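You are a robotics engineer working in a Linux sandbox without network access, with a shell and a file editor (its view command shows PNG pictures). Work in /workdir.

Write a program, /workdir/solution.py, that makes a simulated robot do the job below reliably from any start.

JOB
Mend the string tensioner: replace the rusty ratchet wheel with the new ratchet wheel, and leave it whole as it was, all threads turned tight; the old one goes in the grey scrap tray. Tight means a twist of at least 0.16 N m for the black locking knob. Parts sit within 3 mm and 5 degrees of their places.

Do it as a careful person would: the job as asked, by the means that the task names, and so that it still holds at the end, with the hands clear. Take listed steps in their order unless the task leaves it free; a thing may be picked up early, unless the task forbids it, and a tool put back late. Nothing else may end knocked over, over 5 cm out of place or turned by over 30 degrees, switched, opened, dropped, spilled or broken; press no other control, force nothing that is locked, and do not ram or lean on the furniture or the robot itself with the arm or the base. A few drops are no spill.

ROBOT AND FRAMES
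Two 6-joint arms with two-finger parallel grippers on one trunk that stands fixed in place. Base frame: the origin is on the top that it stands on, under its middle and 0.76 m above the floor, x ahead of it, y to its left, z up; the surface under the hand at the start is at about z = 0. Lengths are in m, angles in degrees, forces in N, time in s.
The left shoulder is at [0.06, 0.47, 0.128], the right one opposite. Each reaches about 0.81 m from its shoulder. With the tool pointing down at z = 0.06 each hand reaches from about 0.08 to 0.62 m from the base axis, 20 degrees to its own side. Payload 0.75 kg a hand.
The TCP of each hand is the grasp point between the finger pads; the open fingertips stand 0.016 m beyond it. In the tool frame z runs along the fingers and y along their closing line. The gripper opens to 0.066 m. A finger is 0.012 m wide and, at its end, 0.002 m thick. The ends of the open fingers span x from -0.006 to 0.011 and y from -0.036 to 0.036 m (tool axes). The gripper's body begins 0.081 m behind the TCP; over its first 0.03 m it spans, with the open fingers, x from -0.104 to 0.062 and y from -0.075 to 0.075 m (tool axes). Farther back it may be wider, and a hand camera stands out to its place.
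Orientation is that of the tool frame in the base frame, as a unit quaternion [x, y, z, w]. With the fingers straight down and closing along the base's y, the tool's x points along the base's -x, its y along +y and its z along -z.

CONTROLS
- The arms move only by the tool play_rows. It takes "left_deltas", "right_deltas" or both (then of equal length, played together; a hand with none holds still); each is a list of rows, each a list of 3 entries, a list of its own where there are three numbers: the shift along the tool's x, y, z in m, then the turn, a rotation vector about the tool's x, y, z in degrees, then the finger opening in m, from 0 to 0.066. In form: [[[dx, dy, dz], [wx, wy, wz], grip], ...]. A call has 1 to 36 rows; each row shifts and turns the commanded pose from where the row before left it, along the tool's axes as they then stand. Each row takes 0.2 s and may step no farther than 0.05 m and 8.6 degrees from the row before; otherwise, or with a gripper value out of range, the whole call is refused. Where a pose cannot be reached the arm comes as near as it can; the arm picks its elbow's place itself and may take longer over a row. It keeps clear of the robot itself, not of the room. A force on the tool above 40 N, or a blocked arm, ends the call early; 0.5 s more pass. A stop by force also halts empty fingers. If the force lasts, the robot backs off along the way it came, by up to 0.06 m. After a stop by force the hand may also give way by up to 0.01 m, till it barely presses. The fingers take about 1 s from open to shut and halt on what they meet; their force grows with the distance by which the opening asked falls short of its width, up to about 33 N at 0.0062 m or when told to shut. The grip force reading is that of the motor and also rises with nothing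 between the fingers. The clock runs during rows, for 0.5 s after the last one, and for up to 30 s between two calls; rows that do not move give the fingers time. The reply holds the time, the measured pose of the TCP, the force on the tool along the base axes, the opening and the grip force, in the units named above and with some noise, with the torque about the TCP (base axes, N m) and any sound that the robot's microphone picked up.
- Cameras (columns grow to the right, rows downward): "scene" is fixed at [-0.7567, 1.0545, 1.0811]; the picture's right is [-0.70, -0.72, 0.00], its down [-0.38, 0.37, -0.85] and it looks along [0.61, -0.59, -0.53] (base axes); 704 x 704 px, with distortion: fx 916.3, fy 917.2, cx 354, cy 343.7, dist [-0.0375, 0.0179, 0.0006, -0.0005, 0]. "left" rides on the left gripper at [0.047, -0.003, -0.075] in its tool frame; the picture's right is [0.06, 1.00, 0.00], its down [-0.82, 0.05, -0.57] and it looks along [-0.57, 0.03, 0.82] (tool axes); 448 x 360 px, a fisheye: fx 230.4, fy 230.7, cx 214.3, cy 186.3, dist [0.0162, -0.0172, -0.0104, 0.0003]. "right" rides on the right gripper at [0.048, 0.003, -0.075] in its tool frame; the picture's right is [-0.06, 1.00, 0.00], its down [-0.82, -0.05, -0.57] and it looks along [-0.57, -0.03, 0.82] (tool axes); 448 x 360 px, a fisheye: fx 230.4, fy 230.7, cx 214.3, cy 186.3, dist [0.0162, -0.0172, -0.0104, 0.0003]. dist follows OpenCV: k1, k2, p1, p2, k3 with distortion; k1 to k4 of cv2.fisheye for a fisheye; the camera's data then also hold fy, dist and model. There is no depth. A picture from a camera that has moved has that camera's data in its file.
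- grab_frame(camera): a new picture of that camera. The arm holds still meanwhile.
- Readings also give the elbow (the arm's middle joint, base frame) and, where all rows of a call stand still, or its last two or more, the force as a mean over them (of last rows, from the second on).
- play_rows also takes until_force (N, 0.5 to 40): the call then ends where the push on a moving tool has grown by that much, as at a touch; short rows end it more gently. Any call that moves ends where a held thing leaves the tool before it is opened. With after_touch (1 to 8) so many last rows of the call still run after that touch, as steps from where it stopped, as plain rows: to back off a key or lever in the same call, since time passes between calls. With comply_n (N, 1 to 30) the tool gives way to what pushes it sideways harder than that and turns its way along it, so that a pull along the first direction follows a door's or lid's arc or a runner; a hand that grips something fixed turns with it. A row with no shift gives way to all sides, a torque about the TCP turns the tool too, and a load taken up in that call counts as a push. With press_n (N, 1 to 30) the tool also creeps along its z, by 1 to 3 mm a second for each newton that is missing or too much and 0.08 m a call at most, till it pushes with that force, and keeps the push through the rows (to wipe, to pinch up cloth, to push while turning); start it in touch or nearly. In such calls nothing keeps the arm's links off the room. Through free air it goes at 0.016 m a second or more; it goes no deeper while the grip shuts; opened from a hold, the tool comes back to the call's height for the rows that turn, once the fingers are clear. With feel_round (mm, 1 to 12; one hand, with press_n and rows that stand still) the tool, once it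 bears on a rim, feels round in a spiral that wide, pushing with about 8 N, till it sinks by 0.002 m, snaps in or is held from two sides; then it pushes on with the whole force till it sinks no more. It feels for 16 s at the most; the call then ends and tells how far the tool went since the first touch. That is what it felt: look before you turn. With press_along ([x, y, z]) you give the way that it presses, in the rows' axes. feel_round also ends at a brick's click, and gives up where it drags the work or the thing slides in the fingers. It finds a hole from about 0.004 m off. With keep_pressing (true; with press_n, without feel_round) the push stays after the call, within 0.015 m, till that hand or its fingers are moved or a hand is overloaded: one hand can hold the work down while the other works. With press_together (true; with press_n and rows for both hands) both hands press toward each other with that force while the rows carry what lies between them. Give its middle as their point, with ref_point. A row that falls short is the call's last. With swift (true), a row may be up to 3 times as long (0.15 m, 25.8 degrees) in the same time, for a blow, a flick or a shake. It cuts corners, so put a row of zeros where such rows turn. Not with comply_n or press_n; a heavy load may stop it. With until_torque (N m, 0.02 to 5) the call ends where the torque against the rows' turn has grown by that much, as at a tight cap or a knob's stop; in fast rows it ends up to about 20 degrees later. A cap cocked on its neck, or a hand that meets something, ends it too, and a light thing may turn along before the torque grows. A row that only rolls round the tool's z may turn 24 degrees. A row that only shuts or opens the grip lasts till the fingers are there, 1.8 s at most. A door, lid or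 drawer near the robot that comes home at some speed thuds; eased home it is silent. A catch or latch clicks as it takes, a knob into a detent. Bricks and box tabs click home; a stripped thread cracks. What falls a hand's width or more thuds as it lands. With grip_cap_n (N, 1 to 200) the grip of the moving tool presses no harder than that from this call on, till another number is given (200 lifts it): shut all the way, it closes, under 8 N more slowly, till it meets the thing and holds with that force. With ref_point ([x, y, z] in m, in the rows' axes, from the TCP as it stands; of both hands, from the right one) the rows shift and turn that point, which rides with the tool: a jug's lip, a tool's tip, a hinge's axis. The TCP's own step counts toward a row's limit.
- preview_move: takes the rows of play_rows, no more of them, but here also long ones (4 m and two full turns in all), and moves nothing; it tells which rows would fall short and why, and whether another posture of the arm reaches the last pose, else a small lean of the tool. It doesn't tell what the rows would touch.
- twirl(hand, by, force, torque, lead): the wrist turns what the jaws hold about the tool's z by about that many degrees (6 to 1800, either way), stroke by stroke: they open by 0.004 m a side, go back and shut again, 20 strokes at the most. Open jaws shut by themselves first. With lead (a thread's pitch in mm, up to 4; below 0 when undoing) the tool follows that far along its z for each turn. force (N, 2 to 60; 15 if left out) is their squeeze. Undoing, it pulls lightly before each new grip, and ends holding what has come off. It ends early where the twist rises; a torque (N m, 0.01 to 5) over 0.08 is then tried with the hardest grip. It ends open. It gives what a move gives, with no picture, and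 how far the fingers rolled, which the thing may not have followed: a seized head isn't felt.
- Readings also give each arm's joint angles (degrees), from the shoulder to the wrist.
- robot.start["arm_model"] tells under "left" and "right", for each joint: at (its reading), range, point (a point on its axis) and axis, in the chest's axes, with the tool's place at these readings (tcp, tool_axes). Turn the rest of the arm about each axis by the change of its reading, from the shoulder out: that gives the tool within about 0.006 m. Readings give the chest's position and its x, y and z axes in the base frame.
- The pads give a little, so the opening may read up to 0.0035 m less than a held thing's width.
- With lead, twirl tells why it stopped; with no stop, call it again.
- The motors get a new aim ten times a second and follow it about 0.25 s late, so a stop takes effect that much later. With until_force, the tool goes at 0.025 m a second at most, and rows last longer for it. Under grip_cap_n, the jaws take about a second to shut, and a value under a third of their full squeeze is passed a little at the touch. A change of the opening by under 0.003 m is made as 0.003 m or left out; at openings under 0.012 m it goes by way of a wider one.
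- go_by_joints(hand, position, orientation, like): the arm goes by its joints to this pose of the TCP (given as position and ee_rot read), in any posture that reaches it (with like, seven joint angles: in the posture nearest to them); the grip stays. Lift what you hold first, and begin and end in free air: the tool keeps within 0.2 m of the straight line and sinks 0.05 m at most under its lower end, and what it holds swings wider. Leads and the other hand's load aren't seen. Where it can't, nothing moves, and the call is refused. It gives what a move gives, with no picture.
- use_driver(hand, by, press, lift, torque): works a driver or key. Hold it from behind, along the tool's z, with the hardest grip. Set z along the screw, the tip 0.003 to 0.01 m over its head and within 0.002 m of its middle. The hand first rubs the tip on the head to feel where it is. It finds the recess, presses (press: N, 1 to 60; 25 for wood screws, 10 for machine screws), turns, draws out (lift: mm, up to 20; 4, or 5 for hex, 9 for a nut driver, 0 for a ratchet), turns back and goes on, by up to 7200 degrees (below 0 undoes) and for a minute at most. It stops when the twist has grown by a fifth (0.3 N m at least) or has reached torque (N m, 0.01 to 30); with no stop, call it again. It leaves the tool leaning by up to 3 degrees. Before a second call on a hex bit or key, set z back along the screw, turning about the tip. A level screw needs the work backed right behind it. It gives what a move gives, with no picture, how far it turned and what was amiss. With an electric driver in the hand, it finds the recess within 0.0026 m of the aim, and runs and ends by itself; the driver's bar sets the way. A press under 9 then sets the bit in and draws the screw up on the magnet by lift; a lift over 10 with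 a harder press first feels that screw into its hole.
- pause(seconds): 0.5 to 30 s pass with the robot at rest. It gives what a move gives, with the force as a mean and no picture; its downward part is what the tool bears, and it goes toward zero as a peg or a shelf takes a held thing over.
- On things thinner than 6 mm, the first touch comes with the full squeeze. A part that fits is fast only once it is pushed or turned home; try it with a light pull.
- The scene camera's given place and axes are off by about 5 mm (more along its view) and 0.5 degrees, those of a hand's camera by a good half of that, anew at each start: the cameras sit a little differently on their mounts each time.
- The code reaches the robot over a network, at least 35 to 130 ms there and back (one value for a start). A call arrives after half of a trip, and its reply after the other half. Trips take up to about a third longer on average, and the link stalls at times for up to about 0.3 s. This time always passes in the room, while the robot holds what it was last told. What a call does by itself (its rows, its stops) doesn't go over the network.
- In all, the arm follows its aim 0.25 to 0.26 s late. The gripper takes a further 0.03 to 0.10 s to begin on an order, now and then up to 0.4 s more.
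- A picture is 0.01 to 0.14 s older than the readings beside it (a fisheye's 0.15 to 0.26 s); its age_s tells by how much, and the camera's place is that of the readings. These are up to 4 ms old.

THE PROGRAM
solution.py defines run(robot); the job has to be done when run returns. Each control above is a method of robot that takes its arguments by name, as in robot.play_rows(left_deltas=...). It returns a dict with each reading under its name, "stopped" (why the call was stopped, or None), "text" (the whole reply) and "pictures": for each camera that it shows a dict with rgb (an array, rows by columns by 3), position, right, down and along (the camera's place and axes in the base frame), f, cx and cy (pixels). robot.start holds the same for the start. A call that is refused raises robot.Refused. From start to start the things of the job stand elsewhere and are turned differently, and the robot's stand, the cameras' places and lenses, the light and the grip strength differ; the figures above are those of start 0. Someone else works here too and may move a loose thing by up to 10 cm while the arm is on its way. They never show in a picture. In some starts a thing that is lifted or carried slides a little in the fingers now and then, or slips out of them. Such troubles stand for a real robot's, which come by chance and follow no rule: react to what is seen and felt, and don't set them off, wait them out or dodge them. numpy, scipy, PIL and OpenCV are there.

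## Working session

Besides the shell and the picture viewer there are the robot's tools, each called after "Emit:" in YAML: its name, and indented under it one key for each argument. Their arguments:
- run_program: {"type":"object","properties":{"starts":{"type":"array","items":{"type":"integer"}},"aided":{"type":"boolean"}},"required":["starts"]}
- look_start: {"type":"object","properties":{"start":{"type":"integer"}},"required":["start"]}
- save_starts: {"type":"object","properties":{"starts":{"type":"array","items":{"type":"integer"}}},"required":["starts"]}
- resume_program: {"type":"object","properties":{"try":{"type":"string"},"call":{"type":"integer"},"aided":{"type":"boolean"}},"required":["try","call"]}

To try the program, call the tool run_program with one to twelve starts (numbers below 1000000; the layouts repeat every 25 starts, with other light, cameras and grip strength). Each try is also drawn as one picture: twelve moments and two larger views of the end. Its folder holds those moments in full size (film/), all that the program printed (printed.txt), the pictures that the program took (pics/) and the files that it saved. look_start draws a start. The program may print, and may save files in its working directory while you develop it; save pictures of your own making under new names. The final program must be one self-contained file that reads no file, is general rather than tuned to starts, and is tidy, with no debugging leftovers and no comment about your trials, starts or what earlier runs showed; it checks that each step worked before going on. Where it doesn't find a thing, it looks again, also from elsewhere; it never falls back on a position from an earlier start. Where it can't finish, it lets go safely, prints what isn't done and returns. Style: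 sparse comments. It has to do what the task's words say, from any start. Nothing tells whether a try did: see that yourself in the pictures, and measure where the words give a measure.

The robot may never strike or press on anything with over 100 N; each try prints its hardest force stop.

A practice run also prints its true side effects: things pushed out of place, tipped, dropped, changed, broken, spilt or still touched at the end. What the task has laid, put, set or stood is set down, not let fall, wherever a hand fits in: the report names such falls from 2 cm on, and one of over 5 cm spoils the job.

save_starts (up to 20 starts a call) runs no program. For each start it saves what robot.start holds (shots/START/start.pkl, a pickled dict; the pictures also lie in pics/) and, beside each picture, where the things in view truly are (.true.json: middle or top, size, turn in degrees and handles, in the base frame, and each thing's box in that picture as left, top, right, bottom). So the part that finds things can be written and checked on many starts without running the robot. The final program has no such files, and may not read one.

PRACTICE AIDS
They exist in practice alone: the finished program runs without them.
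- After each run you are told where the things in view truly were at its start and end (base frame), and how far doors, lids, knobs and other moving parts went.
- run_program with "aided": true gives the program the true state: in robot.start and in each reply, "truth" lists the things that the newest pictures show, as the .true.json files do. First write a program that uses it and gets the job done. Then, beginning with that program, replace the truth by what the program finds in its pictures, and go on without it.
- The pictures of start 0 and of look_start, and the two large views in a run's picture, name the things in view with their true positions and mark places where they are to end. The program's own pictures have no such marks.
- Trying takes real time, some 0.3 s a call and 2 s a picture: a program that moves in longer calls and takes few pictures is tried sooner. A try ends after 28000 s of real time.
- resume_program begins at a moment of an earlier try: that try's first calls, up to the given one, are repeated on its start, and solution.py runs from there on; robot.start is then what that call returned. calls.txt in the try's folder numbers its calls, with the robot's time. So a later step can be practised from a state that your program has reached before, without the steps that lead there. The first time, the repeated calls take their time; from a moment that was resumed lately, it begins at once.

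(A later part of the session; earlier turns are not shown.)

```bash
cd /workdir; cat src/f_bench.py; sed -n 1,330p src/g_job.py
```

```text
HOVER, LOW = 0.165, 0.075  # heights of the TCP over the spindle and over the open table
TRUNK = np.zeros(2)


def hand_gap(points, p, R, inner):
    """About how near the open hand comes to some points; its fingers will close in to inner."""
    x, y, z = ((points - p) @ R).T
    back = TIPS[2] - z
    finger = np.max([-back, np.abs(x - TIPS[0]) - 0.006 - 0.1 * back, inner - np.abs(y),
                     0.85 * (np.abs(y) - 0.036 - 0.6 * back)], 0)
    body = np.max([z + BODY, np.abs(x + 0.021) - 0.083, np.abs(y) - 0.075], 0)
    return np.minimum(finger, body).min()


def slab(low, high, z):
    return Grid(low, np.add(high, 0.001), 0.004).points(z).reshape(-1, 3)


def pillar(radius, height):
    return np.vstack([ring(radius, z).points for z in np.arange(height, 0.0, -0.01)])


class Bench:
    """What is known of the things on the table."""

    def __init__(self):
        self.parts = make_parts()
        self.base = Box("tensioner base", 0.1885, 0.123, 0.019, -1, 0.008)
        self.tray = Box("grey scrap tray", 0.118, 0.098, 0.031, 0, 0.012)
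        self.board = Box("spare part board", 0.09, 0.09, 0.008, -1, 0.004)
        self.spindle, self.leaflet, self.clutter = None, None, []
        self.balked = []  # places and tool axes at which a part could not be taken
        self.bare = np.zeros(TABLE.x.shape, np.uint8)

    def safe_height(self, xy):
        """How low the hand may travel and turn at a place."""
        room = min(apart(xy, self.spindle) - 0.06, 2 * (apart(xy, TRUNK) - 0.12))
        return max(np.clip(HOVER - 1.1 * room, LOW, HOVER), self.leaflet.headroom(xy))

    def on_spindle(self, part):
        return part.p is not None and apart(part.p, self.spindle) < 0.01 and part.p[2] < 0.2

    def seat(self, part):
        return at(self.spindle, part.seat + part.height)

    def shift_spindle(self, shift):
        stack = [part for part in self.parts if self.on_spindle(part)]
        self.spindle = self.spindle + shift
        self.base.p = at(self.spindle, self.base.height)
        for part in stack:
            part.p = at(self.spindle, part.p[2])

    def past_spindle(self, view, part):
        """A view without the length of the spindle that stands above a part."""
        top = part.seat + part.height + 0.008
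        if top > SPINDLE_TIP:
            return view
        return view.without(at(self.spindle, 0.0) + np.vstack([ring(0.0058, z).points for z in (top, SPINDLE_TIP)]))

    def others(self, part):
        return [other for other in self.parts if other is not part and other.p is not None and not other.lost]

    def claimed(self, part, p, views):
        """Whether another part was left at a place, and the views still show it there."""
        return any(self.on_spindle(other) or other.fit(views, other.p, other.R, [0.004] * 3 + [0.1, 0.1, 0])[2] > 0.33
                   for other in self.others(part) if np.linalg.norm(p - other.p) < 0.02)

    def obstacles(self, part):
        """Clouds of points on all that stands round a part."""
        base, tray, board = self.base, self.tray, self.board
        clouds = self.clutter + [other.hull(other.p, other.R) for other in self.others(part)]
        clouds += [at(part.p, 0.0) + slab((-0.05, -0.05), (0.05, 0.05), 0.0),
                   at(self.spindle, 0.0) + pillar(0.005, 0.125), pillar(0.05, 0.15), self.leaflet.points,
                   base.p + slab(-base.size / 2, base.size / 2, 0.0) @ base.R.T,
                   np.vstack([tray.rim, tray.rim - UP * 0.015])]
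        # The base's post and pawl, whichever way round it stands.
        clouds += [at(base.p, 0.0) + base.R @ (way * at(xy, 0.0)) + pillar(0.009, height)
                   for xy, height in (((0.074, -0.023), 0.054), ((-0.053, 0.006), 0.042)) for way in (1, -1)]
        if board.p is not None:
            clouds += [board.p + slab(-board.size / 2, board.size / 2, 0.0) @ board.R.T,
                       board.p + ring(0.005, 0.012).points]
        return clouds

    def grip_choices(self, arm, part, pitches=(0,)):
        """Tool axes for taking a loose part, and how cramped the hand is in them; the roomiest first."""
        clouds, choices = self.obstacles(part), []
        balked = [R for p, R in self.balked if apart(p, part.p) < 0.015]
        for pitch in np.radians(pitches):
            for turn in np.radians(np.arange(-135, 136, 7.5)):
                R = turn_onto(UP, part.R[:, 2]) @ arm.upright(part.p, turn) @ rot([0, pitch, 0])
                gaps = np.array([hand_gap(cloud, part.tool_at(R), R, part.radius - 0.002) for cloud in clouds])
                cramp = np.exp(-gaps / 0.005).sum() + 0.02 * turn ** 2 + pitch ** 2 + 2 * (1 + R[2, 2])
                cramp += 200 * max(0.0, arm.beyond(part.p - WRIST * R[:, 2], LOW))
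                cramp += sum(4 * np.exp(10 * (abs(R[:, 1] @ old[:, 1]) + R[:, 2] @ old[:, 2] - 2)) for old in balked)
                choices.append((R, cramp))
        return sorted(choices, key=lambda choice: choice[1])

    def spindle_axes(self, arm):
        """Fingers across the base, where they miss its pawl and post."""
        return arm.upright(self.spindle, wrap(self.base.yaw - arm.heading(self.spindle), np.pi))

    def free_spot(self, part, arms, near):
        """A bare place for a part that these arms reach, as near to another as may be, and the first arm's axes."""
        grid = TABLE.coarser(4)
        xy = grid.points(0.0)[..., :2]
        room = cv2.distanceTransform(self.bare, cv2.DIST_L2, 5)[::4, ::4] * TABLE.cell
        gaps = [room - 0.035, grid.x - 0.06, 0.47 - np.abs(grid.y), apart(xy, TRUNK) - 0.175,
                apart(xy, self.spindle) - 0.125, (0.04 - self.leaflet.headroom(xy)) / 2]
        gaps += [box.distance(xy) - part.radius - 0.025 for box in (self.base, self.tray, self.board)
                 if box.p is not None]
        gaps += [apart(xy, other.p) - other.radius - part.radius - 0.027 for other in self.others(part)]
        for arm in arms:
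            gaps += [arm.distance(xy) - 0.22, -5 * (arm.beyond(xy, LOW) + 0.008)]
        cost = apart(xy, near) + sum((np.minimum(gap, 0) / 0.015) ** 2 for gap in gaps)
        choices, pitch = [], np.round(np.degrees(np.arcsin(part.held_R[0, 2])), -1)
        for spot, score in peaks(-cost, grid, 20):
            part.p, part.R = at(spot, part.height), LEVEL
            R, cramp = self.grip_choices(arms[0], part, [pitch])[0]
            choices.append((2 * cramp - score, at(spot, 0.0), R))
        return min(choices, key=lambda choice: choice[0])[1:]


SURVEY = ((0.27, 0.33, 0.25, 0), (0.12, 0.24, 0.22, 0), (0.2, 0.27, 0.17, -45), (0.3, 0.2, 0.2, 45),
          (0.19, 0.12, 0.25, 0), (0.24, 0.08, 0.2, -45), (0.22, 0.03, 0.21, 40))
PITCH = 0.00125
STROKE = np.radians(330)
CLIMB = PITCH * STROKE / (2 * np.pi)
KNOB_SEATED, KNOB_FREE = 0.133, 0.141  # heights of its top
MEETING = np.array([0.25, 0.0, 0.28])  # where one hand passes a part to the other
PROBES = [np.zeros(2)] * 2 + [size * toward(np.radians(first + a))
                              for size, first in ((0.0012, 0), (0.002, 45)) for a in (0, 180, 90, 270)]
SQUEEZE = 30
TWIST = 0.3


def home_pose(arm):
    p = np.array([0.2, 0.36 * np.sign(arm.foot[1]), 0.2])
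    return p, arm.upright(p)


def waiting_pose(arm):
    p = MEETING + [-0.03, 0.25 * np.sign(arm.foot[1]), -0.02]
    return p, arm.upright(p)


class Lost(Setback):
    """A thing is not where it was thought to be."""

    def __init__(self, thing):
        super().__init__(f"the {thing.name} is not where it should be")
        thing.lost = True


class Job(Bench):
    def __init__(self, robot):
        super().__init__()
        self.robot = robot
        self.arms = self.left, self.right = Arm(robot, "left"), Arm(robot, "right")
        self.rusty, self.new, *self.spacers, self.knob = self.parts
        self.active = None
        self.tight = False

    # Moving

    def move(self, arm, poses, **options):
        stopped = arm.follow(poses, **options)
        if arm.holds and (stopped or arm.width < 0.012):
            self.check_hold(arm)
        if stopped and "until_force" not in options and np.linalg.norm(arm.p - poses[-1][0]) > 0.012:
            raise Setback(f"the {arm.side} arm was stopped")
        return stopped

    def lower(self, arm, p, R, force=8):
        """Comes down to a pose; False if something is in the way. Joint friction, too, stops it now and then."""
        stalls = 0
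        for more in [0, 3, 5] + [7] * 9:
            z = arm.p[2]
            if not self.move(arm, [(p, R)], step=0.005, until_force=force + more) or arm.p[2] < p[2] + 0.005:
                return True
            stalls = stalls + 1 if arm.p[2] > z - 0.003 else 0
            if stalls > 1 and more > 3:
                break
        return False

    def rise(self, arm):
        p = arm.nearest(arm.p, max(arm.p[2], self.safe_height(arm.p)))
        stretched = max(arm.beyond([p, p - WRIST * arm.R[:, 2]], p[2])) > -0.04
        if stretched or arm.p[2] < p[2] - 0.005:
            self.move(arm, [(p, arm.upright(p, arm.turn) if stretched else arm.R)], step=0.012)

    def travel(self, arm, p, R):
        """Goes to a pose by the near side of the table, low over the cloth and high over the tensioner."""
        if self.active not in (None, arm):
            self.retire(self.active)
        self.active = arm
        corners = [arm.p[:2], p[:2]]
        inner, outer = sorted(corners, key=lambda xy: abs(xy[1]))
        if outer[0] > inner[0] + 0.04 and apart(inner, outer) > 0.15:
            corners.insert(1, np.array([inner[0] + 0.03, outer[1]]))
        marks = np.r_[0.0, np.cumsum(apart(corners[1:], corners[:-1]))]
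        ends = arm.lean_and_turn(arm.p, arm.R), arm.lean_and_turn(p, R)
        near = marks[-1] < 0.02 and abs(ends[0][1] - ends[1][1]) < 0.3
        poses = []
        for k in np.linspace(0.0, 1.0, int(max(marks[-1] / 0.025, abs(ends[0][1] - ends[1][1]) / 0.5)) + 2):
            way = k * marks[-1]
            xy = np.array([np.interp(way, marks, axis) for axis in np.transpose(corners)])
            xy = unit(xy) * max(apart(xy, TRUNK), min(0.14, *apart(corners[::len(corners) - 1], TRUNK)))
            lean, turn = ((1 - k) * a + k * b for a, b in zip(*ends))
            z = max(0.0 if near else self.safe_height(xy), arm.p[2] - way, p[2] - (marks[-1] - way))
            poses.append((arm.nearest(xy, z), rot(lean) @ arm.upright(xy, turn)))
        self.move(arm, poses + [(p, R)], rest=0)
        arm.sync(arm.command)

    def retire(self, arm):
        if self.spindle is None:
            self.move(arm, [(arm.nearest(arm.p, 0.2), arm.R), home_pose(arm)], step=0.045)
        else:
            self.travel(arm, *home_pose(arm))
        self.active = None

    def other(self, arm):
        return self.left if arm is self.right else self.right

    def nearest_arm(self, *places):
        return min(self.arms, key=lambda arm: max(map(arm.distance, places)) - 0.03 * (arm is self.right))

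    def worker(self, *places):
        """An arm that reaches all these places, if there is one."""
        arm = self.nearest_arm(*places)
        margin = 0.012 * (arm is self.left)
        return arm if all(arm.beyond(p, self.safe_height(p)) < -margin for p in places) else None

    # Finding things

    def survey(self, arm, around, span):
        """Calibrates an arm and finds the tensioner as that arm sees it."""
        side, views = np.sign(arm.foot[1]), []

        def look_from(p, turn):
            self.move(arm, [(p, arm.upright(p, np.radians(side * turn)))], step=0.045, rest=3)
            views.append(arm.look())

        def knob_over(p, views):
            return self.knob.fit(views, at(p, KNOB_SEATED), LEVEL, [0.004, 0.004, 0.001, 0, 0, 0])

        def knob_score(p):
            return np.mean(sorted(knob_over(p, [view])[2] for view in views)[-2:])

        for shift in (0.0, -0.03, -0.015):
            for x, y, z, turn in SURVEY:
                look_from(np.array([x + shift, side * (y + shift), z]), turn)
            if not calibrate(arm, views):
                continue
            p, R, score = max(self.base.seek(views, around, span), key=lambda fit: fit[2] + knob_score(fit[0]))
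            if score + knob_score(p) < 0.88:
                continue
            for turn in (50, -50) if arm.beyond(p, 0.175) < 0.03 else (10, -10):
                look_from(arm.nearest(p, 0.175), turn)
            calibrate(arm, views)
            top, _, score = knob_over(p, views[-2:])
            if score > 0.35:
                self.base.p, self.base.R, _ = self.base.fit(views[-3:], p, R)
                self.retire(arm)
                return views, top, self.base.yaw
        raise Trouble("the tensioner was not found")

    def find_things(self):
        left_views, seen, seen_yaw = self.survey(self.left, np.array([0.22, -0.03]), 0.25)
        right_views, top, yaw = self.survey(self.right, seen, 0.12)
        self.left.shift_frame(seen, top, wrap(yaw - seen_yaw, np.pi))
        for view in left_views:
            view.place(self.left.errors)
        self.spindle = top[:2]
        self.bare = bare_cloth(left_views) | bare_cloth(right_views)
        self.leaflet = Leaflet(self.bare, left_views + right_views)
        self.clutter = find_racket(left_views)
        for points in self.clutter:
            cv2.fillConvexPoly(self.bare, TABLE.cells(points).astype(np.int32), 0)
        for part in [self.rusty, self.knob] + self.spacers:
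            part.p = self.seat(part)
        self.tray.p, self.tray.R, score = self.tray.seek(right_views, np.array([0.25, -0.33]), 0.22)[0]
        if score < 0.55:
            self.locate(self.tray, self.right)
        guesses = [fit for view in left_views[:5] for fit in self.new.seek(view) if apart(fit[0], self.spindle) > 0.05]
        self.new.p, self.new.R, score = max(guesses, key=lambda fit: fit[2], default=(self.left.p, LEVEL, 0.0))
        if score < 0.42:
            self.search(self.new)
        p, R, borne = self.board.seek(left_views, self.new.p, 0.1)[0]
        if borne > 0.45:
            self.board.p, self.board.R = p, R

    def look_round(self, arm, place, z=0.18):
        views, p = [], arm.nearest(place, z)
        for turn in np.radians([-110, 0, 110]):
            self.travel(arm, p, arm.upright(p, turn))
            views.append(arm.look())
        return views

    def locate(self, box, arm):
        """Finds the tray or the base anew."""
        place = box.p
        for z in (0.2, 0.24):
            p, R, score = box.seek(self.look_round(arm, place, z), box.p, 0.15)[0]
            if score > 0.5:
                box.p, box.R, box.lost = p, R, False
                return
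            place = p
        raise Trouble(f"the {box.name} was not found")

    def check_base(self, view):
        _, R, score = self.base.fit([view], self.base.p, self.base.R)
        if score < 0.4:
            raise Lost(self.base)
        self.base.R = R

    def follow_base(self):
        """Finds the tensioner anew, and its spindle by the uppermost part."""
        stack = [part for part in self.parts if self.on_spindle(part) and not part.lost]
        self.locate(self.base, self.nearest_arm(self.spindle))
        self.shift_spindle(self.base.p[:2] - self.spindle)
        if stack and self.confirm(stack[-1], stack[-1].p, LEVEL):
            self.shift_spindle(stack[-1].p[:2] - self.spindle)

    def refit(self, part, view, spread):
        """Takes a part's pose from a close view; gives how far it lay from where it was thought to be."""
        threaded = self.on_spindle(part)
        level = [spread, spread, spread / 2, 0, 0, 0]
        if threaded:
            p, R, score = part.fit([self.past_spindle(view, part)], part.p, part.R, level)
        else:
            p, R, score = part.fit([view], part.p, part.R, level[:3] + [0.1, 0.1, 0])
        if score < 0.33:
            if threaded:
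                self.check_base(view)
            raise Lost(part)
        if not threaded and R[2, 2] > np.cos(np.radians(7)):
            p, R, _ = part.fit([view], p, LEVEL, level, reach=4)
        moved = np.linalg.norm(p - part.p)
        if threaded and part is not self.knob:
            # The base stands loose and may creep.
            self.shift_spindle((p[:2] - self.spindle) * (0.7 if apart(p, self.spindle) > 0.0025 else 0.15))
        part.p, part.R = p, R
        return moved

    def confirm(self, part, p, R):
        """Looks at a place from two sides for a part standing there."""
        arm, views = self.nearest_arm(p), []
        over = p + 0.06 * R[:, 2]
        over = arm.nearest(over, max(self.safe_height(over), p[2] + 0.06))
        for turn in np.radians([-40, 40]):
            self.travel(arm, over, arm.upright(over, turn))
            views.append(arm.look())
        if apart(p, self.spindle) < 0.01:
            p, R, score = part.fit([self.past_spindle(view, part) for view in views], p, R, [0.004] * 3 + [0] * 3, 10)
            found, upended = score > 0.36, part.upended
        else:
            nearby = [fit[:2] for view in views for fit in part.seek(view) if apart(fit[0], p) < 0.025]
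            p, R, score, upended = part.fit_loose(views, [(p, R), (at(p, part.height), R)] + nearby, reach=10)
            found = score > 0.42 and p[2] > part.height - 0.004 and not self.claimed(part, p, views)
        if found:
            part.p, part.R, part.upended, part.lost = p, R, upended, False
        return found

    def search(self, part):
        """Looks for a part: on the spindle, round where it was, and then all over the table."""
        last, tried = part.p, []
        if apart(last, self.spindle) < 0.08 and self.confirm(part, self.seat(part), LEVEL):
            return
        for place in [last] + [last[:2] + 0.12 * toward(a) for a in np.radians([180, -60, 60])] + [
                (x, y) for y in (-0.15, -0.3, 0.15, 0.3) for x in (0.12, 0.28)]:
            place = np.array([np.clip(place[0], 0.12, max(0.28, last[0])), place[1]])
            views = self.look_round(self.nearest_arm(place), place)
            guesses = sorted((fit for view in views for fit in part.seek(view, LEANINGS)), key=lambda fit: -fit[2])
            for p, R, score in guesses:
                to_beat = max([0.44] + [old + 0.03 for other, old in tried if apart(p, other) < 0.01])
                if score > to_beat and not self.claimed(part, p, views):
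                    if self.confirm(part, p, R):
                        return
                    tried.append((p, score))
        raise Trouble(f"the {part.name} was not found")

    def review(self, parts):
        """Makes sure of those parts that lie loose."""
        for part in parts:
            if not self.on_spindle(part) and not self.confirm(part, part.p, part.R):
                self.search(part)

    # Holding things

    def check_hold(self, arm):
        if arm.width > 0.012:
            arm.play([arm.command] * 4)
        if arm.width < 0.012:
            part, arm.holds = arm.holds, None
            part.p = arm.p.copy()
            raise Lost(part)

    def in_hand(self, arm):
        """Sees how the held part lies in the fingers."""
        part, view, best = arm.holds, arm.look(), 0.3
        for shift, tilt in [((0, 0), 0.0), ((0, 0.004), 0.0), ((0, 0.008), 0.0), ((0, -0.004), 0.0),
                            ((0.004, 0), 0.0), ((-0.004, 0), 0.0), ((0, 0), 0.2), ((0, 0), -0.2)]:
            p = view.tool_p + view.tool_R @ (part.held_p + [shift[0], 0, shift[1]])
            R = view.tool_R @ rot([0, tilt, 0]) @ part.held_R
            p, R, score = part.fit([view], p, R, [0.003, 0.001, 0.002, 0.01, 0.1, 0])
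            if score > best + 0.03:
                best, part.p, part.R = score, p, R
        if best == 0.3 or arm.width < 0.012:
            self.check_hold(arm)
            part.p, part.R = view.tool_p + view.tool_R @ part.held_p, view.tool_R @ part.held_R
        part.held_p, part.held_R = (part.p - view.tool_p) @ view.tool_R, view.tool_R.T @ part.R
        return view.without(part.hull(part.p, part.R, 0.002))

    def check_level(self, part):
        if part.held_R[2, 2] > -np.cos(np.radians(14)):
            raise Setback(f"the {part.name} is held askew")

    def holding_pose(self, arm, bottom, R):
        """The tool's pose, near R, with which the part it holds stands level on a point."""
        part = arm.holds
        if (R @ part.held_R)[2, 2] < np.cos(np.radians(3)):
            R = turn_onto(R @ part.held_R[:, 2], UP) @ R
        return bottom - R @ (part.held_p - part.height * part.held_R[:, 2]), R

    def grip_axes(self, arm, part):
        """The tool's axes for taking a part. The hand may have to lean where room or reach is short."""
        if self.on_spindle(part):
            return self.spindle_axes(arm)
        places = [part.p, part.under_wrist]
        R, cramp = self.grip_choices(arm, part)[0]
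        if (min(apart(places, TRUNK)) > 0.15 and min(arm.distance(places)) > 0.2 and arm.beyond(places[1], LOW) < 0
                and part.R[2, 2] > np.cos(np.radians(20)) and cramp < 4):
            return R
        body = min(TRUNK, arm.foot[:2], key=lambda xy: apart(xy, part.p))
        margin = 0.005 * at(unit(body - part.p[:2]), 0.0)
        over = arm.nearest(unit(part.p[:2]) * max(apart(part.p, TRUNK), 0.1), HOVER)
        self.travel(arm, over, arm.upright(over))
        for R, _ in self.grip_choices(arm, part, (0, -15, 15, -30, 30))[:120]:
            if arm.beyond(part.p - WRIST * R[:, 2], LOW) < 0 and arm.reaches(part.tool_at(R) + margin, R):
                return R
        raise Trouble(f"the {part.name} cannot be reached")

    def reach_round(self, arm, part, wanted=None):
        """Brings the open fingers round a part."""
        threaded = self.on_spindle(part)
        for _ in range(4):
            R = self.grip_axes(arm, part) if wanted is None else wanted
            self.travel(arm, at(self.spindle, HOVER) if threaded else part.tool_at(R) - 0.05 * R[:, 2], R)
            before = part.R[:, 2]
            if self.refit(part, arm.look(), 0.004) < 0.005 and before @ part.R[:, 2] > 0.995:
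```

```bash
cd /workdir; sed -n 330,660p src/g_job.py
```

```text
            if self.refit(part, arm.look(), 0.004) < 0.005 and before @ part.R[:, 2] > 0.995:
                break
        if threaded and np.linalg.norm(part.p - self.seat(part)) < 0.003:
            part.p = self.seat(part)
        self.close_in(arm, part, R, feel=not threaded)

    def close_in(self, arm, part, R, feel):
        """Goes the last bit till the fingers are seen round the part; on the table it feels for what is in the way."""
        lead = np.zeros(3)
        for within in (0.0025, 0.003, 0.003, 0.004, 0.004):
            p = part.tool_at(R) + lead
            self.move(arm, [(p - (0.035 if feel else 0.015) * R[:, 2], R)], step=0.012)
            if not feel:
                self.move(arm, [(p, R)], step=0.005)
            elif not self.lower(arm, p, R):
                self.rise(arm)
                self.review(self.parts)
                break
            view = arm.look()
            self.refit(part, view, 0.002)
            if np.abs((view.tool_p - part.tool_at(view.tool_R)) @ view.tool_R).max() < within:
                x, _, z = part.R[:, 2] @ view.tool_R
                part.held_p, part.held_R = (part.p - view.tool_p) @ view.tool_R, rot([0, np.arctan(x / z), 0]) @ DOWN
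                return
            lead = np.clip(0.3 * lead + 0.7 * (p - arm.p), -0.006, 0.006)
        self.balked.append((part.p, R))
        raise Setback(f"the fingers did not come round the {part.name}")

    def let_go(self, arm):
        part, arm.holds = arm.holds, None
        part.p, part.R = arm.p + arm.R @ part.held_p, LEVEL
        if self.on_spindle(part):
            part.p = self.seat(part)
        arm.set_grip(OPEN)
        self.move(arm, [(arm.p - 0.035 * arm.R[:, 2], arm.R)], step=0.015)
        self.refit(part, arm.look(), 0.002)

    def take(self, arm, part):
        self.reach_round(arm, part)
        threaded = self.on_spindle(part)
        arm.set_grip(0.0, grip_cap_n=SQUEEZE)
        if arm.width > 2 * part.radius + 0.002 and not threaded:
            self.balked.append((part.p, arm.R))
            raise Setback(f"the fingers have caught something beside the {part.name}")
        arm.holds = part
        self.check_hold(arm)
        self.move(arm, [(at(arm.p, HOVER) if threaded else arm.p + 0.025 * part.R[:, 2], arm.R)], step=0.012)

    def set_down(self, arm, spot, R):
        """Lowers the held part from over a spot and lets it go; not if something is in the way."""
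        self.move(arm, [(arm.p - UP * 0.008, arm.R)], step=0.004)
        if not self.lower(arm, *self.holding_pose(arm, spot - UP * 0.001, R)):
            self.move(arm, [self.holding_pose(arm, spot + UP * 0.04, R)])
            return False
        self.let_go(arm)
        return True

    def lay_aside(self, arm, near, also=None):
        """Sets the held part down where this arm, and also another, can take it up again."""
        part = arm.holds
        for attempt in range(4):
            spot, R = self.free_spot(part, [arm] if also in (None, arm) else [arm, also], near)
            part.p = spot + UP * part.height
            self.travel(arm, *self.holding_pose(arm, spot + UP * 0.04, R))
            self.in_hand(arm)
            if self.set_down(arm, spot, R):
                return self.review(self.parts) if attempt else None
            self.bare[apart(TABLE.points(0.0), spot) < 0.05] = 0
        raise Trouble(f"there is no room for the {part.name}")

    def face_other(self, arm, roll, short):
        """Points the hand across at the other, this far short of where they meet."""
        side = np.sign(arm.foot[1])
        R = rot([-side * np.pi / 2, 0, 0]) @ pointing_down(-side * np.pi / 2) @ rot(-side * roll * UP)
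        self.move(arm, [waiting_pose(arm), (MEETING - short * R[:, 2], R)])
        return R

    def turn_over(self, part):
        """Passes a part to the other hand, which takes it from its other side."""
        giver = self.nearest_arm(part.under_wrist)
        taker = self.other(giver)
        self.take(giver, part)
        self.check_level(part)
        self.travel(giver, *waiting_pose(giver))
        try:
            self.face_other(giver, 0.0, 0.0)
            self.in_hand(giver)
            R = self.face_other(taker, np.pi / 2, 0.08)
            other_side = part.turned_over()
            other_side.p, other_side.R = part.p - part.height * part.R[:, 2], part.R @ DOWN
            self.refit(other_side, taker.look(), 0.005)
            self.close_in(taker, other_side, R, feel=False)
            taker.set_grip(0.0, grip_cap_n=SQUEEZE)
            if taker.width > part.radius:
                giver.set_grip(OPEN)
                part.held_p, part.held_R, part.upended = other_side.held_p, other_side.held_R, other_side.upended
                giver.holds, taker.holds = None, part
        finally:
            idle, self.active = (giver, taker) if taker.holds else (taker, giver)
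            idle.set_grip(OPEN)
            self.move(idle, [(idle.p - 0.07 * idle.R[:, 2], idle.R), waiting_pose(idle)])
            self.move(self.active, [waiting_pose(self.active)])
            self.move(idle, [home_pose(idle)])
        self.lay_aside(self.active, self.active.p, self.nearest_arm(self.spindle))
        if not self.confirm(part, part.p, part.R):
            raise Lost(part)
        if part.upended:
            raise Setback(f"the {part.name} still lies upside down")

    # The steps of the job

    def free_hand(self):
        arm = self.active
        if arm:
            if not arm.holds:
                arm.set_grip(OPEN)
            self.rise(arm)
            if arm.holds:
                self.lay_aside(arm, arm.p, self.nearest_arm(self.spindle))

    def recover(self):
        self.free_hand()
        if self.base.lost:
            self.follow_base()
        for part in self.parts:
            if part.lost:
                self.search(part)
                self.review([other for other in self.others(part) if apart(other.p, part.p) < 0.065])

    def persist(self, step, part):
        setback = None
        for _ in range(8):
            try:
                if setback:
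                    print(f"Trying again: {setback}.")
                    self.recover()
                return step(part)
            except Setback as error:
                setback = error
        raise Trouble(str(setback))

    def bring(self, part, goal):
        """Takes a part with an arm that reaches the goal; the other arm hands it over if need be."""
        if not self.worker(part.under_wrist, goal):
            arm = self.nearest_arm(part.under_wrist)
            self.take(arm, part)
            self.lay_aside(arm, (0.18, 0.0), self.other(arm))
        arm = self.worker(part.under_wrist, goal)
        if not arm:
            raise Setback(f"the {part.name} is out of reach")
        self.take(arm, part)
        self.check_level(part)
        return arm

    def park(self, part):
        if self.base.distance(part.p) > part.radius + 0.005:
            return
        arm = self.nearest_arm(part.under_wrist)
        if part is self.knob and self.on_spindle(part):
            self.unscrew(arm)
        else:
            self.take(arm, part)
        self.lay_aside(arm, (0.12, 0.22 * np.sign(arm.foot[1])))

    def scrapped(self):
        return not self.rusty.lost and self.tray.distance(self.rusty.p, -0.02) == 0 and self.rusty.p[2] < 0.025

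    def scrap(self, part):
        if self.scrapped():
            return
        tray = self.tray
        arm = self.bring(part, tray.p)
        for _ in range(4):
            R = arm.upright(tray.p, wrap(tray.yaw + np.pi / 2 - arm.heading(tray.p), np.pi))
            self.travel(arm, *self.holding_pose(arm, at(tray.p, 0.06), R))
            p, turned, score = tray.fit([self.in_hand(arm)], tray.p, tray.R, reach=8)
            if score > 0.5:
                tray.p, tray.R = p, turned
                if self.set_down(arm, at(tray.p, 0.004), R):
                    return
            self.locate(tray, arm)
        raise Trouble("the rusty wheel does not go into the tray")

    def enter(self, arm, depth):
        """Feels the held part onto the spindle's tip."""
        part, R = arm.holds, self.spindle_axes(arm)
        self.travel(arm, *self.holding_pose(arm, at(self.spindle, SPINDLE_TIP + 0.02), R))
        for offset in PROBES:
            self.check_base(self.in_hand(arm))
            self.check_level(part)
            p, tool = self.holding_pose(arm, at(self.spindle + offset, SPINDLE_TIP + 0.004), R)
            arm.aim(p, tool)
            for _ in range(2):
                self.move(arm, [(at(arm.p, p[2] - depth - 0.008), tool)], step=0.002, until_force=8)
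                self.in_hand(arm)
                bottom = part.p - part.height * part.R[:, 2]
                if bottom[2] < SPINDLE_TIP - depth + 0.003 and apart(bottom, self.spindle) < 0.004:
                    return
                if bottom[2] > SPINDLE_TIP:
                    break
            self.move(arm, [(at(arm.p, p[2] + 0.012), arm.R)], step=0.008)
        self.base.lost = True
        raise Setback(f"the {part.name} did not go onto the spindle")

    def seated(self, part):
        return not part.lost and self.on_spindle(part) and abs(part.p[2] - self.seat(part)[2]) < 0.0045

    def mount(self, part):
        if self.seated(part):
            return
        if part.upended:
            self.turn_over(part)
        arm = self.bring(part, self.spindle)
        self.enter(arm, 0.012)
        p, R = self.holding_pose(arm, at(self.spindle, part.seat - 0.002), self.spindle_axes(arm))
        if not self.lower(arm, p, R, force=10) and arm.p[2] > p[2] + 0.015:
            raise Setback(f"the {part.name} jams on the spindle")
        self.let_go(arm)
        if not self.seated(part):
            raise Setback(f"the {part.name} is not down on its seat")

    def regrip(self, arm, turn, top):
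        arm.set_grip(0.046, rest=0)
        arm.roll(turn)
        p = top + UP * self.knob.grip[2]
        if not -0.0045 < arm.p[2] - p[2] < 0.0035 or apart(arm.p, p) > 0.003 or arm.R[2, 2] > -np.cos(np.radians(2.5)):
            arm.set_grip(OPEN, rest=0)
            arm.aim(p, turn_onto(arm.R[:, 2], -UP) @ arm.R, within=0.001)
        arm.set_grip(0.0, rest=1, grip_cap_n=SQUEEZE)

    def unscrew(self, arm):
        knob = self.knob
        self.reach_round(arm, knob, arm.upright(self.spindle, -STROKE / 2))
        arm.set_grip(0.0, grip_cap_n=SQUEEZE)
        self.tight = False
        top = at(self.spindle, knob.p[2])
        for _ in range(14):
            arm.roll(STROKE / 2)
            top[2] = min(top[2] + CLIMB, KNOB_FREE)
            if top[2] > KNOB_FREE - CLIMB / 2:
                command, knob.held_p = arm.command.copy(), (top - arm.p) @ arm.R
                self.move(arm, [(arm.p + UP * 0.004, arm.R)], step=0.002)
                if arm.force[2] > -11 and not self.move(arm, [(at(arm.p, HOVER), arm.R)], step=0.003, until_force=9):
                    arm.holds = knob
                    return self.check_hold(arm)
                arm.play([command] * 2)
            self.regrip(arm, -STROKE / 2, top)
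        raise Setback("the knob did not come off")

    def screw_on(self, knob):
        if self.tight:
            return
        if self.on_spindle(knob):
            arm = self.nearest_arm(self.spindle)
            self.reach_round(arm, knob, arm.upright(self.spindle, STROKE / 2))
            arm.set_grip(0.0, grip_cap_n=SQUEEZE)
        else:
            arm = self.bring(knob, self.spindle)
            self.enter(arm, 0.006)
            arm.holds = None
        top = at(self.spindle, knob.p[2])
        for _ in range(12):
            turn = arm.turn
            snug = arm.roll(-STROKE / 2, until_torque=0.12)
            top[2] = max(top[2] - CLIMB * (turn - arm.turn) / STROKE, KNOB_SEATED)
            self.regrip(arm, 0.0 if snug else STROKE / 2, top)
            if snug:
                break
        arm.set_grip(0.0, grip_cap_n=200)
        stopped = arm.roll(arm.turn - np.radians(100), pace=3, until_torque=TWIST) or ""
        arm.set_grip(OPEN)
        self.rise(arm)
        knob.p, knob.R = self.seat(knob), LEVEL
        self.refit(knob, arm.look(), 0.002)
        if "torque" not in stopped:
            raise Setback("the knob is not tight yet")
        if not self.seated(knob):
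            self.park(knob)
            raise Setback("the knob jammed above its seat")
        self.tight = True

    def check_scrap(self, part):
        if not self.confirm(part, part.p, part.R):
            self.locate(self.tray, self.active)
            raise Lost(part)
        self.scrap(part)

    def steps(self):
        return ([(self.park, part) for part in [self.knob] + self.spacers[::-1]] + [(self.scrap, self.rusty)]
                + [(self.mount, part) for part in [self.new] + self.spacers]
                + [(self.screw_on, self.knob), (self.check_scrap, self.rusty)])

    def run(self):
        for arm in self.arms:
            arm.sync()
        self.find_things()
        for step, part in self.steps():
            self.persist(step, part)
        self.retire(self.active)

    def undone(self):
        if self.spindle is None:
            return ["the tensioner is untouched"]
        faults = [] if self.scrapped() else ["the rusty wheel is not in the tray"]
        faults += [f"the {part.name} is not in place" for part in [self.new] + self.spacers if not self.seated(part)]
        return faults + ([] if self.tight else ["the knob is not tightened"])

    def give_up(self):
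        for _ in range(2):
            with contextlib.suppress(Trouble, self.robot.Refused):
                self.free_hand()
                if self.active:
                    self.retire(self.active)


def run(robot):
    job = Job(robot)
    try:
        job.run()
        print("The tensioner is mended.")
    except (Trouble, robot.Refused) as trouble:
        job.give_up()
        print(f"Stopped, as {trouble}. Not done: {'; '.join(job.undone()) or 'the last check'}.")
```

```bash
cd /workdir; cat src/a_arm.py
```

```text
"""Mend the string tensioner: swap the rusty ratchet wheel for the new one."""
import contextlib
import copy

import cv2
import numpy as np
from scipy.optimize import least_squares
from scipy.spatial.transform import Rotation

UP = np.array([0.0, 0.0, 1.0])
LEVEL = np.eye(3)
DOWN = np.diag([-1.0, 1.0, -1.0])
OPEN = 0.066
TIPS = np.array([0.003, 0.0, 0.016])  # between the fingertips, in tool axes
WRIST = 0.25  # how far behind the TCP the wrist bends
JOINTS = [0, 1, 3, 4, 5, 6]


class Trouble(Exception):
    """The job cannot be finished."""


class Setback(Trouble):
    """A step has failed and may be tried again."""


def rot(vector):
    return Rotation.from_rotvec(vector).as_matrix()


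def rotvec(matrix):
    return Rotation.from_matrix(matrix).as_rotvec()


def unit(v):
    return v / np.linalg.norm(v, axis=-1, keepdims=True)


def wrap(angle, period=2 * np.pi):
    return (angle + period / 2) % period - period / 2


def at(xy, z):
    return np.array([xy[0], xy[1], z])


def toward(yaw):
    return np.array([np.cos(yaw), np.sin(yaw)])


def apart(a, b):
    return np.linalg.norm(np.asarray(a)[..., :2] - np.asarray(b)[..., :2], axis=-1)


def pointing_down(yaw):
    """The tool pointing down, its camera looking toward yaw and its fingers closing across it."""
    return rot(UP * yaw) @ DOWN


def turn_onto(a, b):
    axis = np.cross(a, b)
    return rot(axis * np.arctan2(np.linalg.norm(axis), a @ b) / (np.linalg.norm(axis) + 1e-12))


def given_pose(picture):
    axes = np.array([picture["right"], picture["down"], picture["along"]]).T
    return rot(rotvec(axes)), np.array(picture["position"], float)


class Arm:
    """One arm, driven in true poses: its joint offsets and joint friction are taken into account."""

    def __init__(self, robot, side):
        self.robot, self.side = robot, side
        model = robot.start["arm_model"][side]
        chest = np.array(robot.start["chest position"])
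        self.q0 = np.radians(model["at"])[JOINTS]
        self.points = np.array(model["point"])[JOINTS] + chest
        self.axes = unit(np.array(model["axis"])[JOINTS])
        self.p0 = np.array(model["tcp"]) + chest
        self.R0 = rot(rotvec(np.array(model["tool_axes"]).T))
        self.foot = at(self.points[0], 0.0)
        R, t = given_pose(robot.start["pictures"][side])
        self.eye_R, self.eye_t = self.R0.T @ R, self.R0.T @ (t - self.p0)
        # Offsets of five joints, the foot's turn and shift, the camera mount's turn and shift.
        self.errors = np.zeros(17)
        self.trim = np.zeros((2, 6))
        self.grip, self.holds = OPEN, None
        self.read(robot.start)
        self.command = self.q.copy()

    def fk(self, q, jacobian=False):
        R, t, axes, points = np.eye(3), np.zeros(3), [], []
        for axis, point, r in zip(self.axes, self.points, rot(self.axes * (q - self.q0)[:, None])):
            axes.append(R @ axis)
            points.append(R @ point + t)
            t = t + R @ (point - r @ point)
            R = R @ r
        p = R @ self.p0 + t
        if not jacobian:
            return p, R @ self.R0
        axes = np.array(axes)
        return p, R @ self.R0, np.vstack([np.cross(axes, p - np.array(points)).T, axes.T])

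    def ik(self, p, R, q):
        q = q.copy()
        for _ in range(60):
            now_p, now_R, J = self.fk(q, True)
            miss = np.r_[p - now_p, rotvec(R @ now_R.T)]
            if np.abs(miss).max() < 1e-6:
                return q
            step = np.linalg.solve(J.T @ J + 1e-6 * np.eye(6), J.T @ miss)
            q += step * min(1.0, 0.25 / np.abs(step).max())
        raise Setback(f"the {self.side} arm cannot reach {np.round(p, 3)}")

    def true_pose(self, q, errors):
        p, R = self.fk(q + np.r_[0.0, errors[:5]])
        lean = rot(errors[5:8])
        return self.foot + errors[8:11] + lean @ (p - self.foot), lean @ R

    def joints_for(self, p, R, near):
        offsets, lean = np.r_[0.0, self.errors[:5]], rot(self.errors[5:8])
        return self.ik(self.foot + lean.T @ (p - self.foot - self.errors[8:11]), lean.T @ R, near + offsets) - offsets

    def shift_frame(self, seen, true, turn):
        """Moves the arm's idea of the room, so that what it saw at one place lies at another."""
        turn = rot(UP * turn)
        self.errors[5:8] = rotvec(turn @ rot(self.errors[5:8]))
        self.errors[8:11] = at(true, 0.0) + turn @ (self.foot + self.errors[8:11] - at(seen, 0.0)) - self.foot
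        self.read(self.reply)

    def read(self, reply):
        self.reply = reply
        q = np.radians(reply[self.side + "_joint angles"])[JOINTS]
        p, _, J = self.fk(q, True)
        miss = np.array(reply[self.side + "_position"]) - p
        self.q = q + np.linalg.solve(J[:3].T @ J[:3] + 0.02 * np.eye(6), J[:3].T @ miss)
        self.p, self.R = self.true_pose(self.q, self.errors)
        self.width = reply[self.side + "_gripper_width"]
        self.force = np.array(reply.get(self.side + "_mean force", reply[self.side + "_wrist_force"]))
        return reply

    def heading(self, xy):
        return np.arctan2(xy[1] - self.foot[1], xy[0] - self.foot[0])

    def upright(self, xy, turn=0.0):
        return pointing_down(self.heading(xy) + turn)

    def lean_and_turn(self, p, R):
        lean = turn_onto(-UP, R[:, 2])
        ahead = -(lean.T @ R)[:, 0]
        return rotvec(lean), wrap(np.arctan2(ahead[1], ahead[0]) - self.heading(p))

    def distance(self, xy):
        return apart(xy, self.foot + self.errors[8:11])

    def beyond(self, xy, z):
        """How far a place lies outside the reach of the hand pointing down."""
        return self.distance(xy) - np.interp(z, [0.075, 0.165, 0.2, 0.25], [0.578, 0.55, 0.53, 0.495])

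    def nearest(self, xy, z):
        shift = np.clip(0.0, self.beyond(xy, z), self.distance(xy) - 0.18)
        return at(xy[:2] - shift * toward(self.heading(xy)), z)

    def lag(self, q, way):
        """Where each joint comes to rest beside its command after moving the given way."""
        load = 0.49 * np.sin(q[1] + 0.2) + 0.3 * np.sin(q[1] + q[2])
        ahead = np.radians([-0.18, -0.45 + 1.2 * load, 0.15, -0.2, -0.35, -0.1])
        back = np.radians([0.1, 0.55 + 3.3 * load, 0.9, 0.15, 0.25, 0.1])
        return np.where(way > 0, ahead + self.trim[0], back + self.trim[1])

    def play(self, commands, **options):
        rows = []
        p, R = self.fk(self.command)
        for command in commands:
            to_p, to_R = self.fk(command)
            shift, turn = R.T @ (to_p - p), np.degrees(rotvec(R.T @ to_R))
            n = int(max(np.linalg.norm(shift) / 0.049, np.linalg.norm(turn) / 8.5)) + 1
            part = rot(np.radians(turn) / n)
            for _ in range(n):
                rows.append([(shift / n).tolist(), (turn / n).tolist(), self.grip])
                shift = part.T @ shift
            p, R = to_p, to_R
        self.command = commands[-1].copy()
        return self.send(rows, **options)

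    def send(self, rows, **options):
        for i in range(0, len(rows), 36):
            reply = self.read(self.robot.play_rows(**{self.side + "_deltas": rows[i:i + 36]}, **options))
            if reply["stopped"] or "out of reach" in reply["text"]:
                self.sync()
                return reply["stopped"] or "out of reach"
        return None

    def follow(self, poses, step=0.03, rest=2, **options):
        """Goes through true poses in straight lines; returns why it was stopped, if it was."""
        p, R, path = self.p, self.R, [self.q]
        for to_p, to_R in poses:
            turn = rotvec(R.T @ to_R)
            n = int(max(np.linalg.norm(to_p - p) / step, np.linalg.norm(turn) / np.radians(6.5))) + 1
            for k in np.arange(1, n + 1) / n:
                path.append(self.joints_for(p + k * (to_p - p), R @ rot(k * turn), path[-1]))
            p, R = to_p, to_R
        return self.trace(path[1:], rest, **options)

    def trace(self, path, rest=2, **options):
        """Leads each joint's command by its friction; a joint that need hardly move is left at rest."""
        anchor, way = self.q.copy(), np.zeros(6)
        command, commands = self.command.copy(), []
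        for q in path:
            ahead = (q - anchor) * way > 0
            moves = ahead | (np.abs(q - anchor) > np.radians([0.12, 0.1, 0.12, 0.25, 0.15, 0.3]))
            way, anchor = np.where(moves, np.sign(q - anchor), way), np.where(moves, q, anchor)
            command = np.where(moves, q - self.lag(q, way), command)
            commands.append(command)
        return self.play(commands + [command] * rest, **options)

    def reaches(self, p, R):
        """Whether the hand can turn to these axes where it is, and then go to the place."""
        (now_p, now_R), (to_p, to_R) = self.fk(self.command), self.fk(self.joints_for(p, R, self.q))
        rows = [[[0, 0, 0], np.degrees(rotvec(now_R.T @ to_R)).tolist(), self.grip],
                [((to_p - now_p) @ to_R).tolist(), [0, 0, 0], self.grip]]
        return "fall short" not in self.robot.preview_move(**{self.side + "_deltas": rows})["text"]

    def aim(self, p, R, within=0.0006):
        """Comes down to a pose with a run-up of every joint, anew till friction is allowed for."""
        goal = self.joints_for(p, R, self.q)
        run = self.joints_for(p + UP * 0.01, R, goal) - goal
        run = np.where(run >= 0, 1, -1) * np.maximum(np.abs(run), np.radians(0.8))
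        run[[0, 3, 5]] = np.radians([0.8, 1.0, 1.0])
        for _ in range(7):
            self.trace([goal + k * run for k in (1.0, 1.0, 0.75, 0.5, 0.25, 0.0)], rest=3)
            if apart(self.p, p) < within:
                return
            self.trim[(run > 0).astype(int), range(6)] += np.clip(0.8 * (self.q - goal), -0.005, 0.005)

    @property
    def turn(self):
        return self.lean_and_turn(self.p, self.R)[1]

    def roll(self, turn, pace=23.9, **options):
        """Brings the hand to a turn, anticlockwise as seen from above, by its last joint alone."""
        angle = self.turn - turn
        n = int(abs(np.degrees(angle)) / pace) + 1
        self.command[5] += angle * np.sign(self.axes[5] @ self.R0[:, 2])
        rows = [[[0, 0, 0], [0, 0, np.degrees(angle) / n], self.grip]] * n + [[[0, 0, 0], [0, 0, 0], self.grip]]
        return self.send(rows, **options)

    def sync(self, command=None):
        """Sets the robot's commanded pose, which stops and long chains of rows leave uncertain."""
        self.command = (self.q if command is None else command).copy()
        p, R = self.fk(self.command)
        with contextlib.suppress(self.robot.Refused):
            self.read(self.robot.go_by_joints(hand=self.side, position=p.tolist(),
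                                              orientation=Rotation.from_matrix(R).as_quat().tolist(),
                                              like=self.reply[self.side + "_joint angles"]))

    def set_grip(self, width, rest=2, **options):
        self.grip = float(np.clip(width, 0.0, OPEN))
        return self.play([self.command] * (1 + rest), **options)

    def look(self):
        return View(self.robot.grab_frame(camera=self.side)["pictures"][self.side], self)
```

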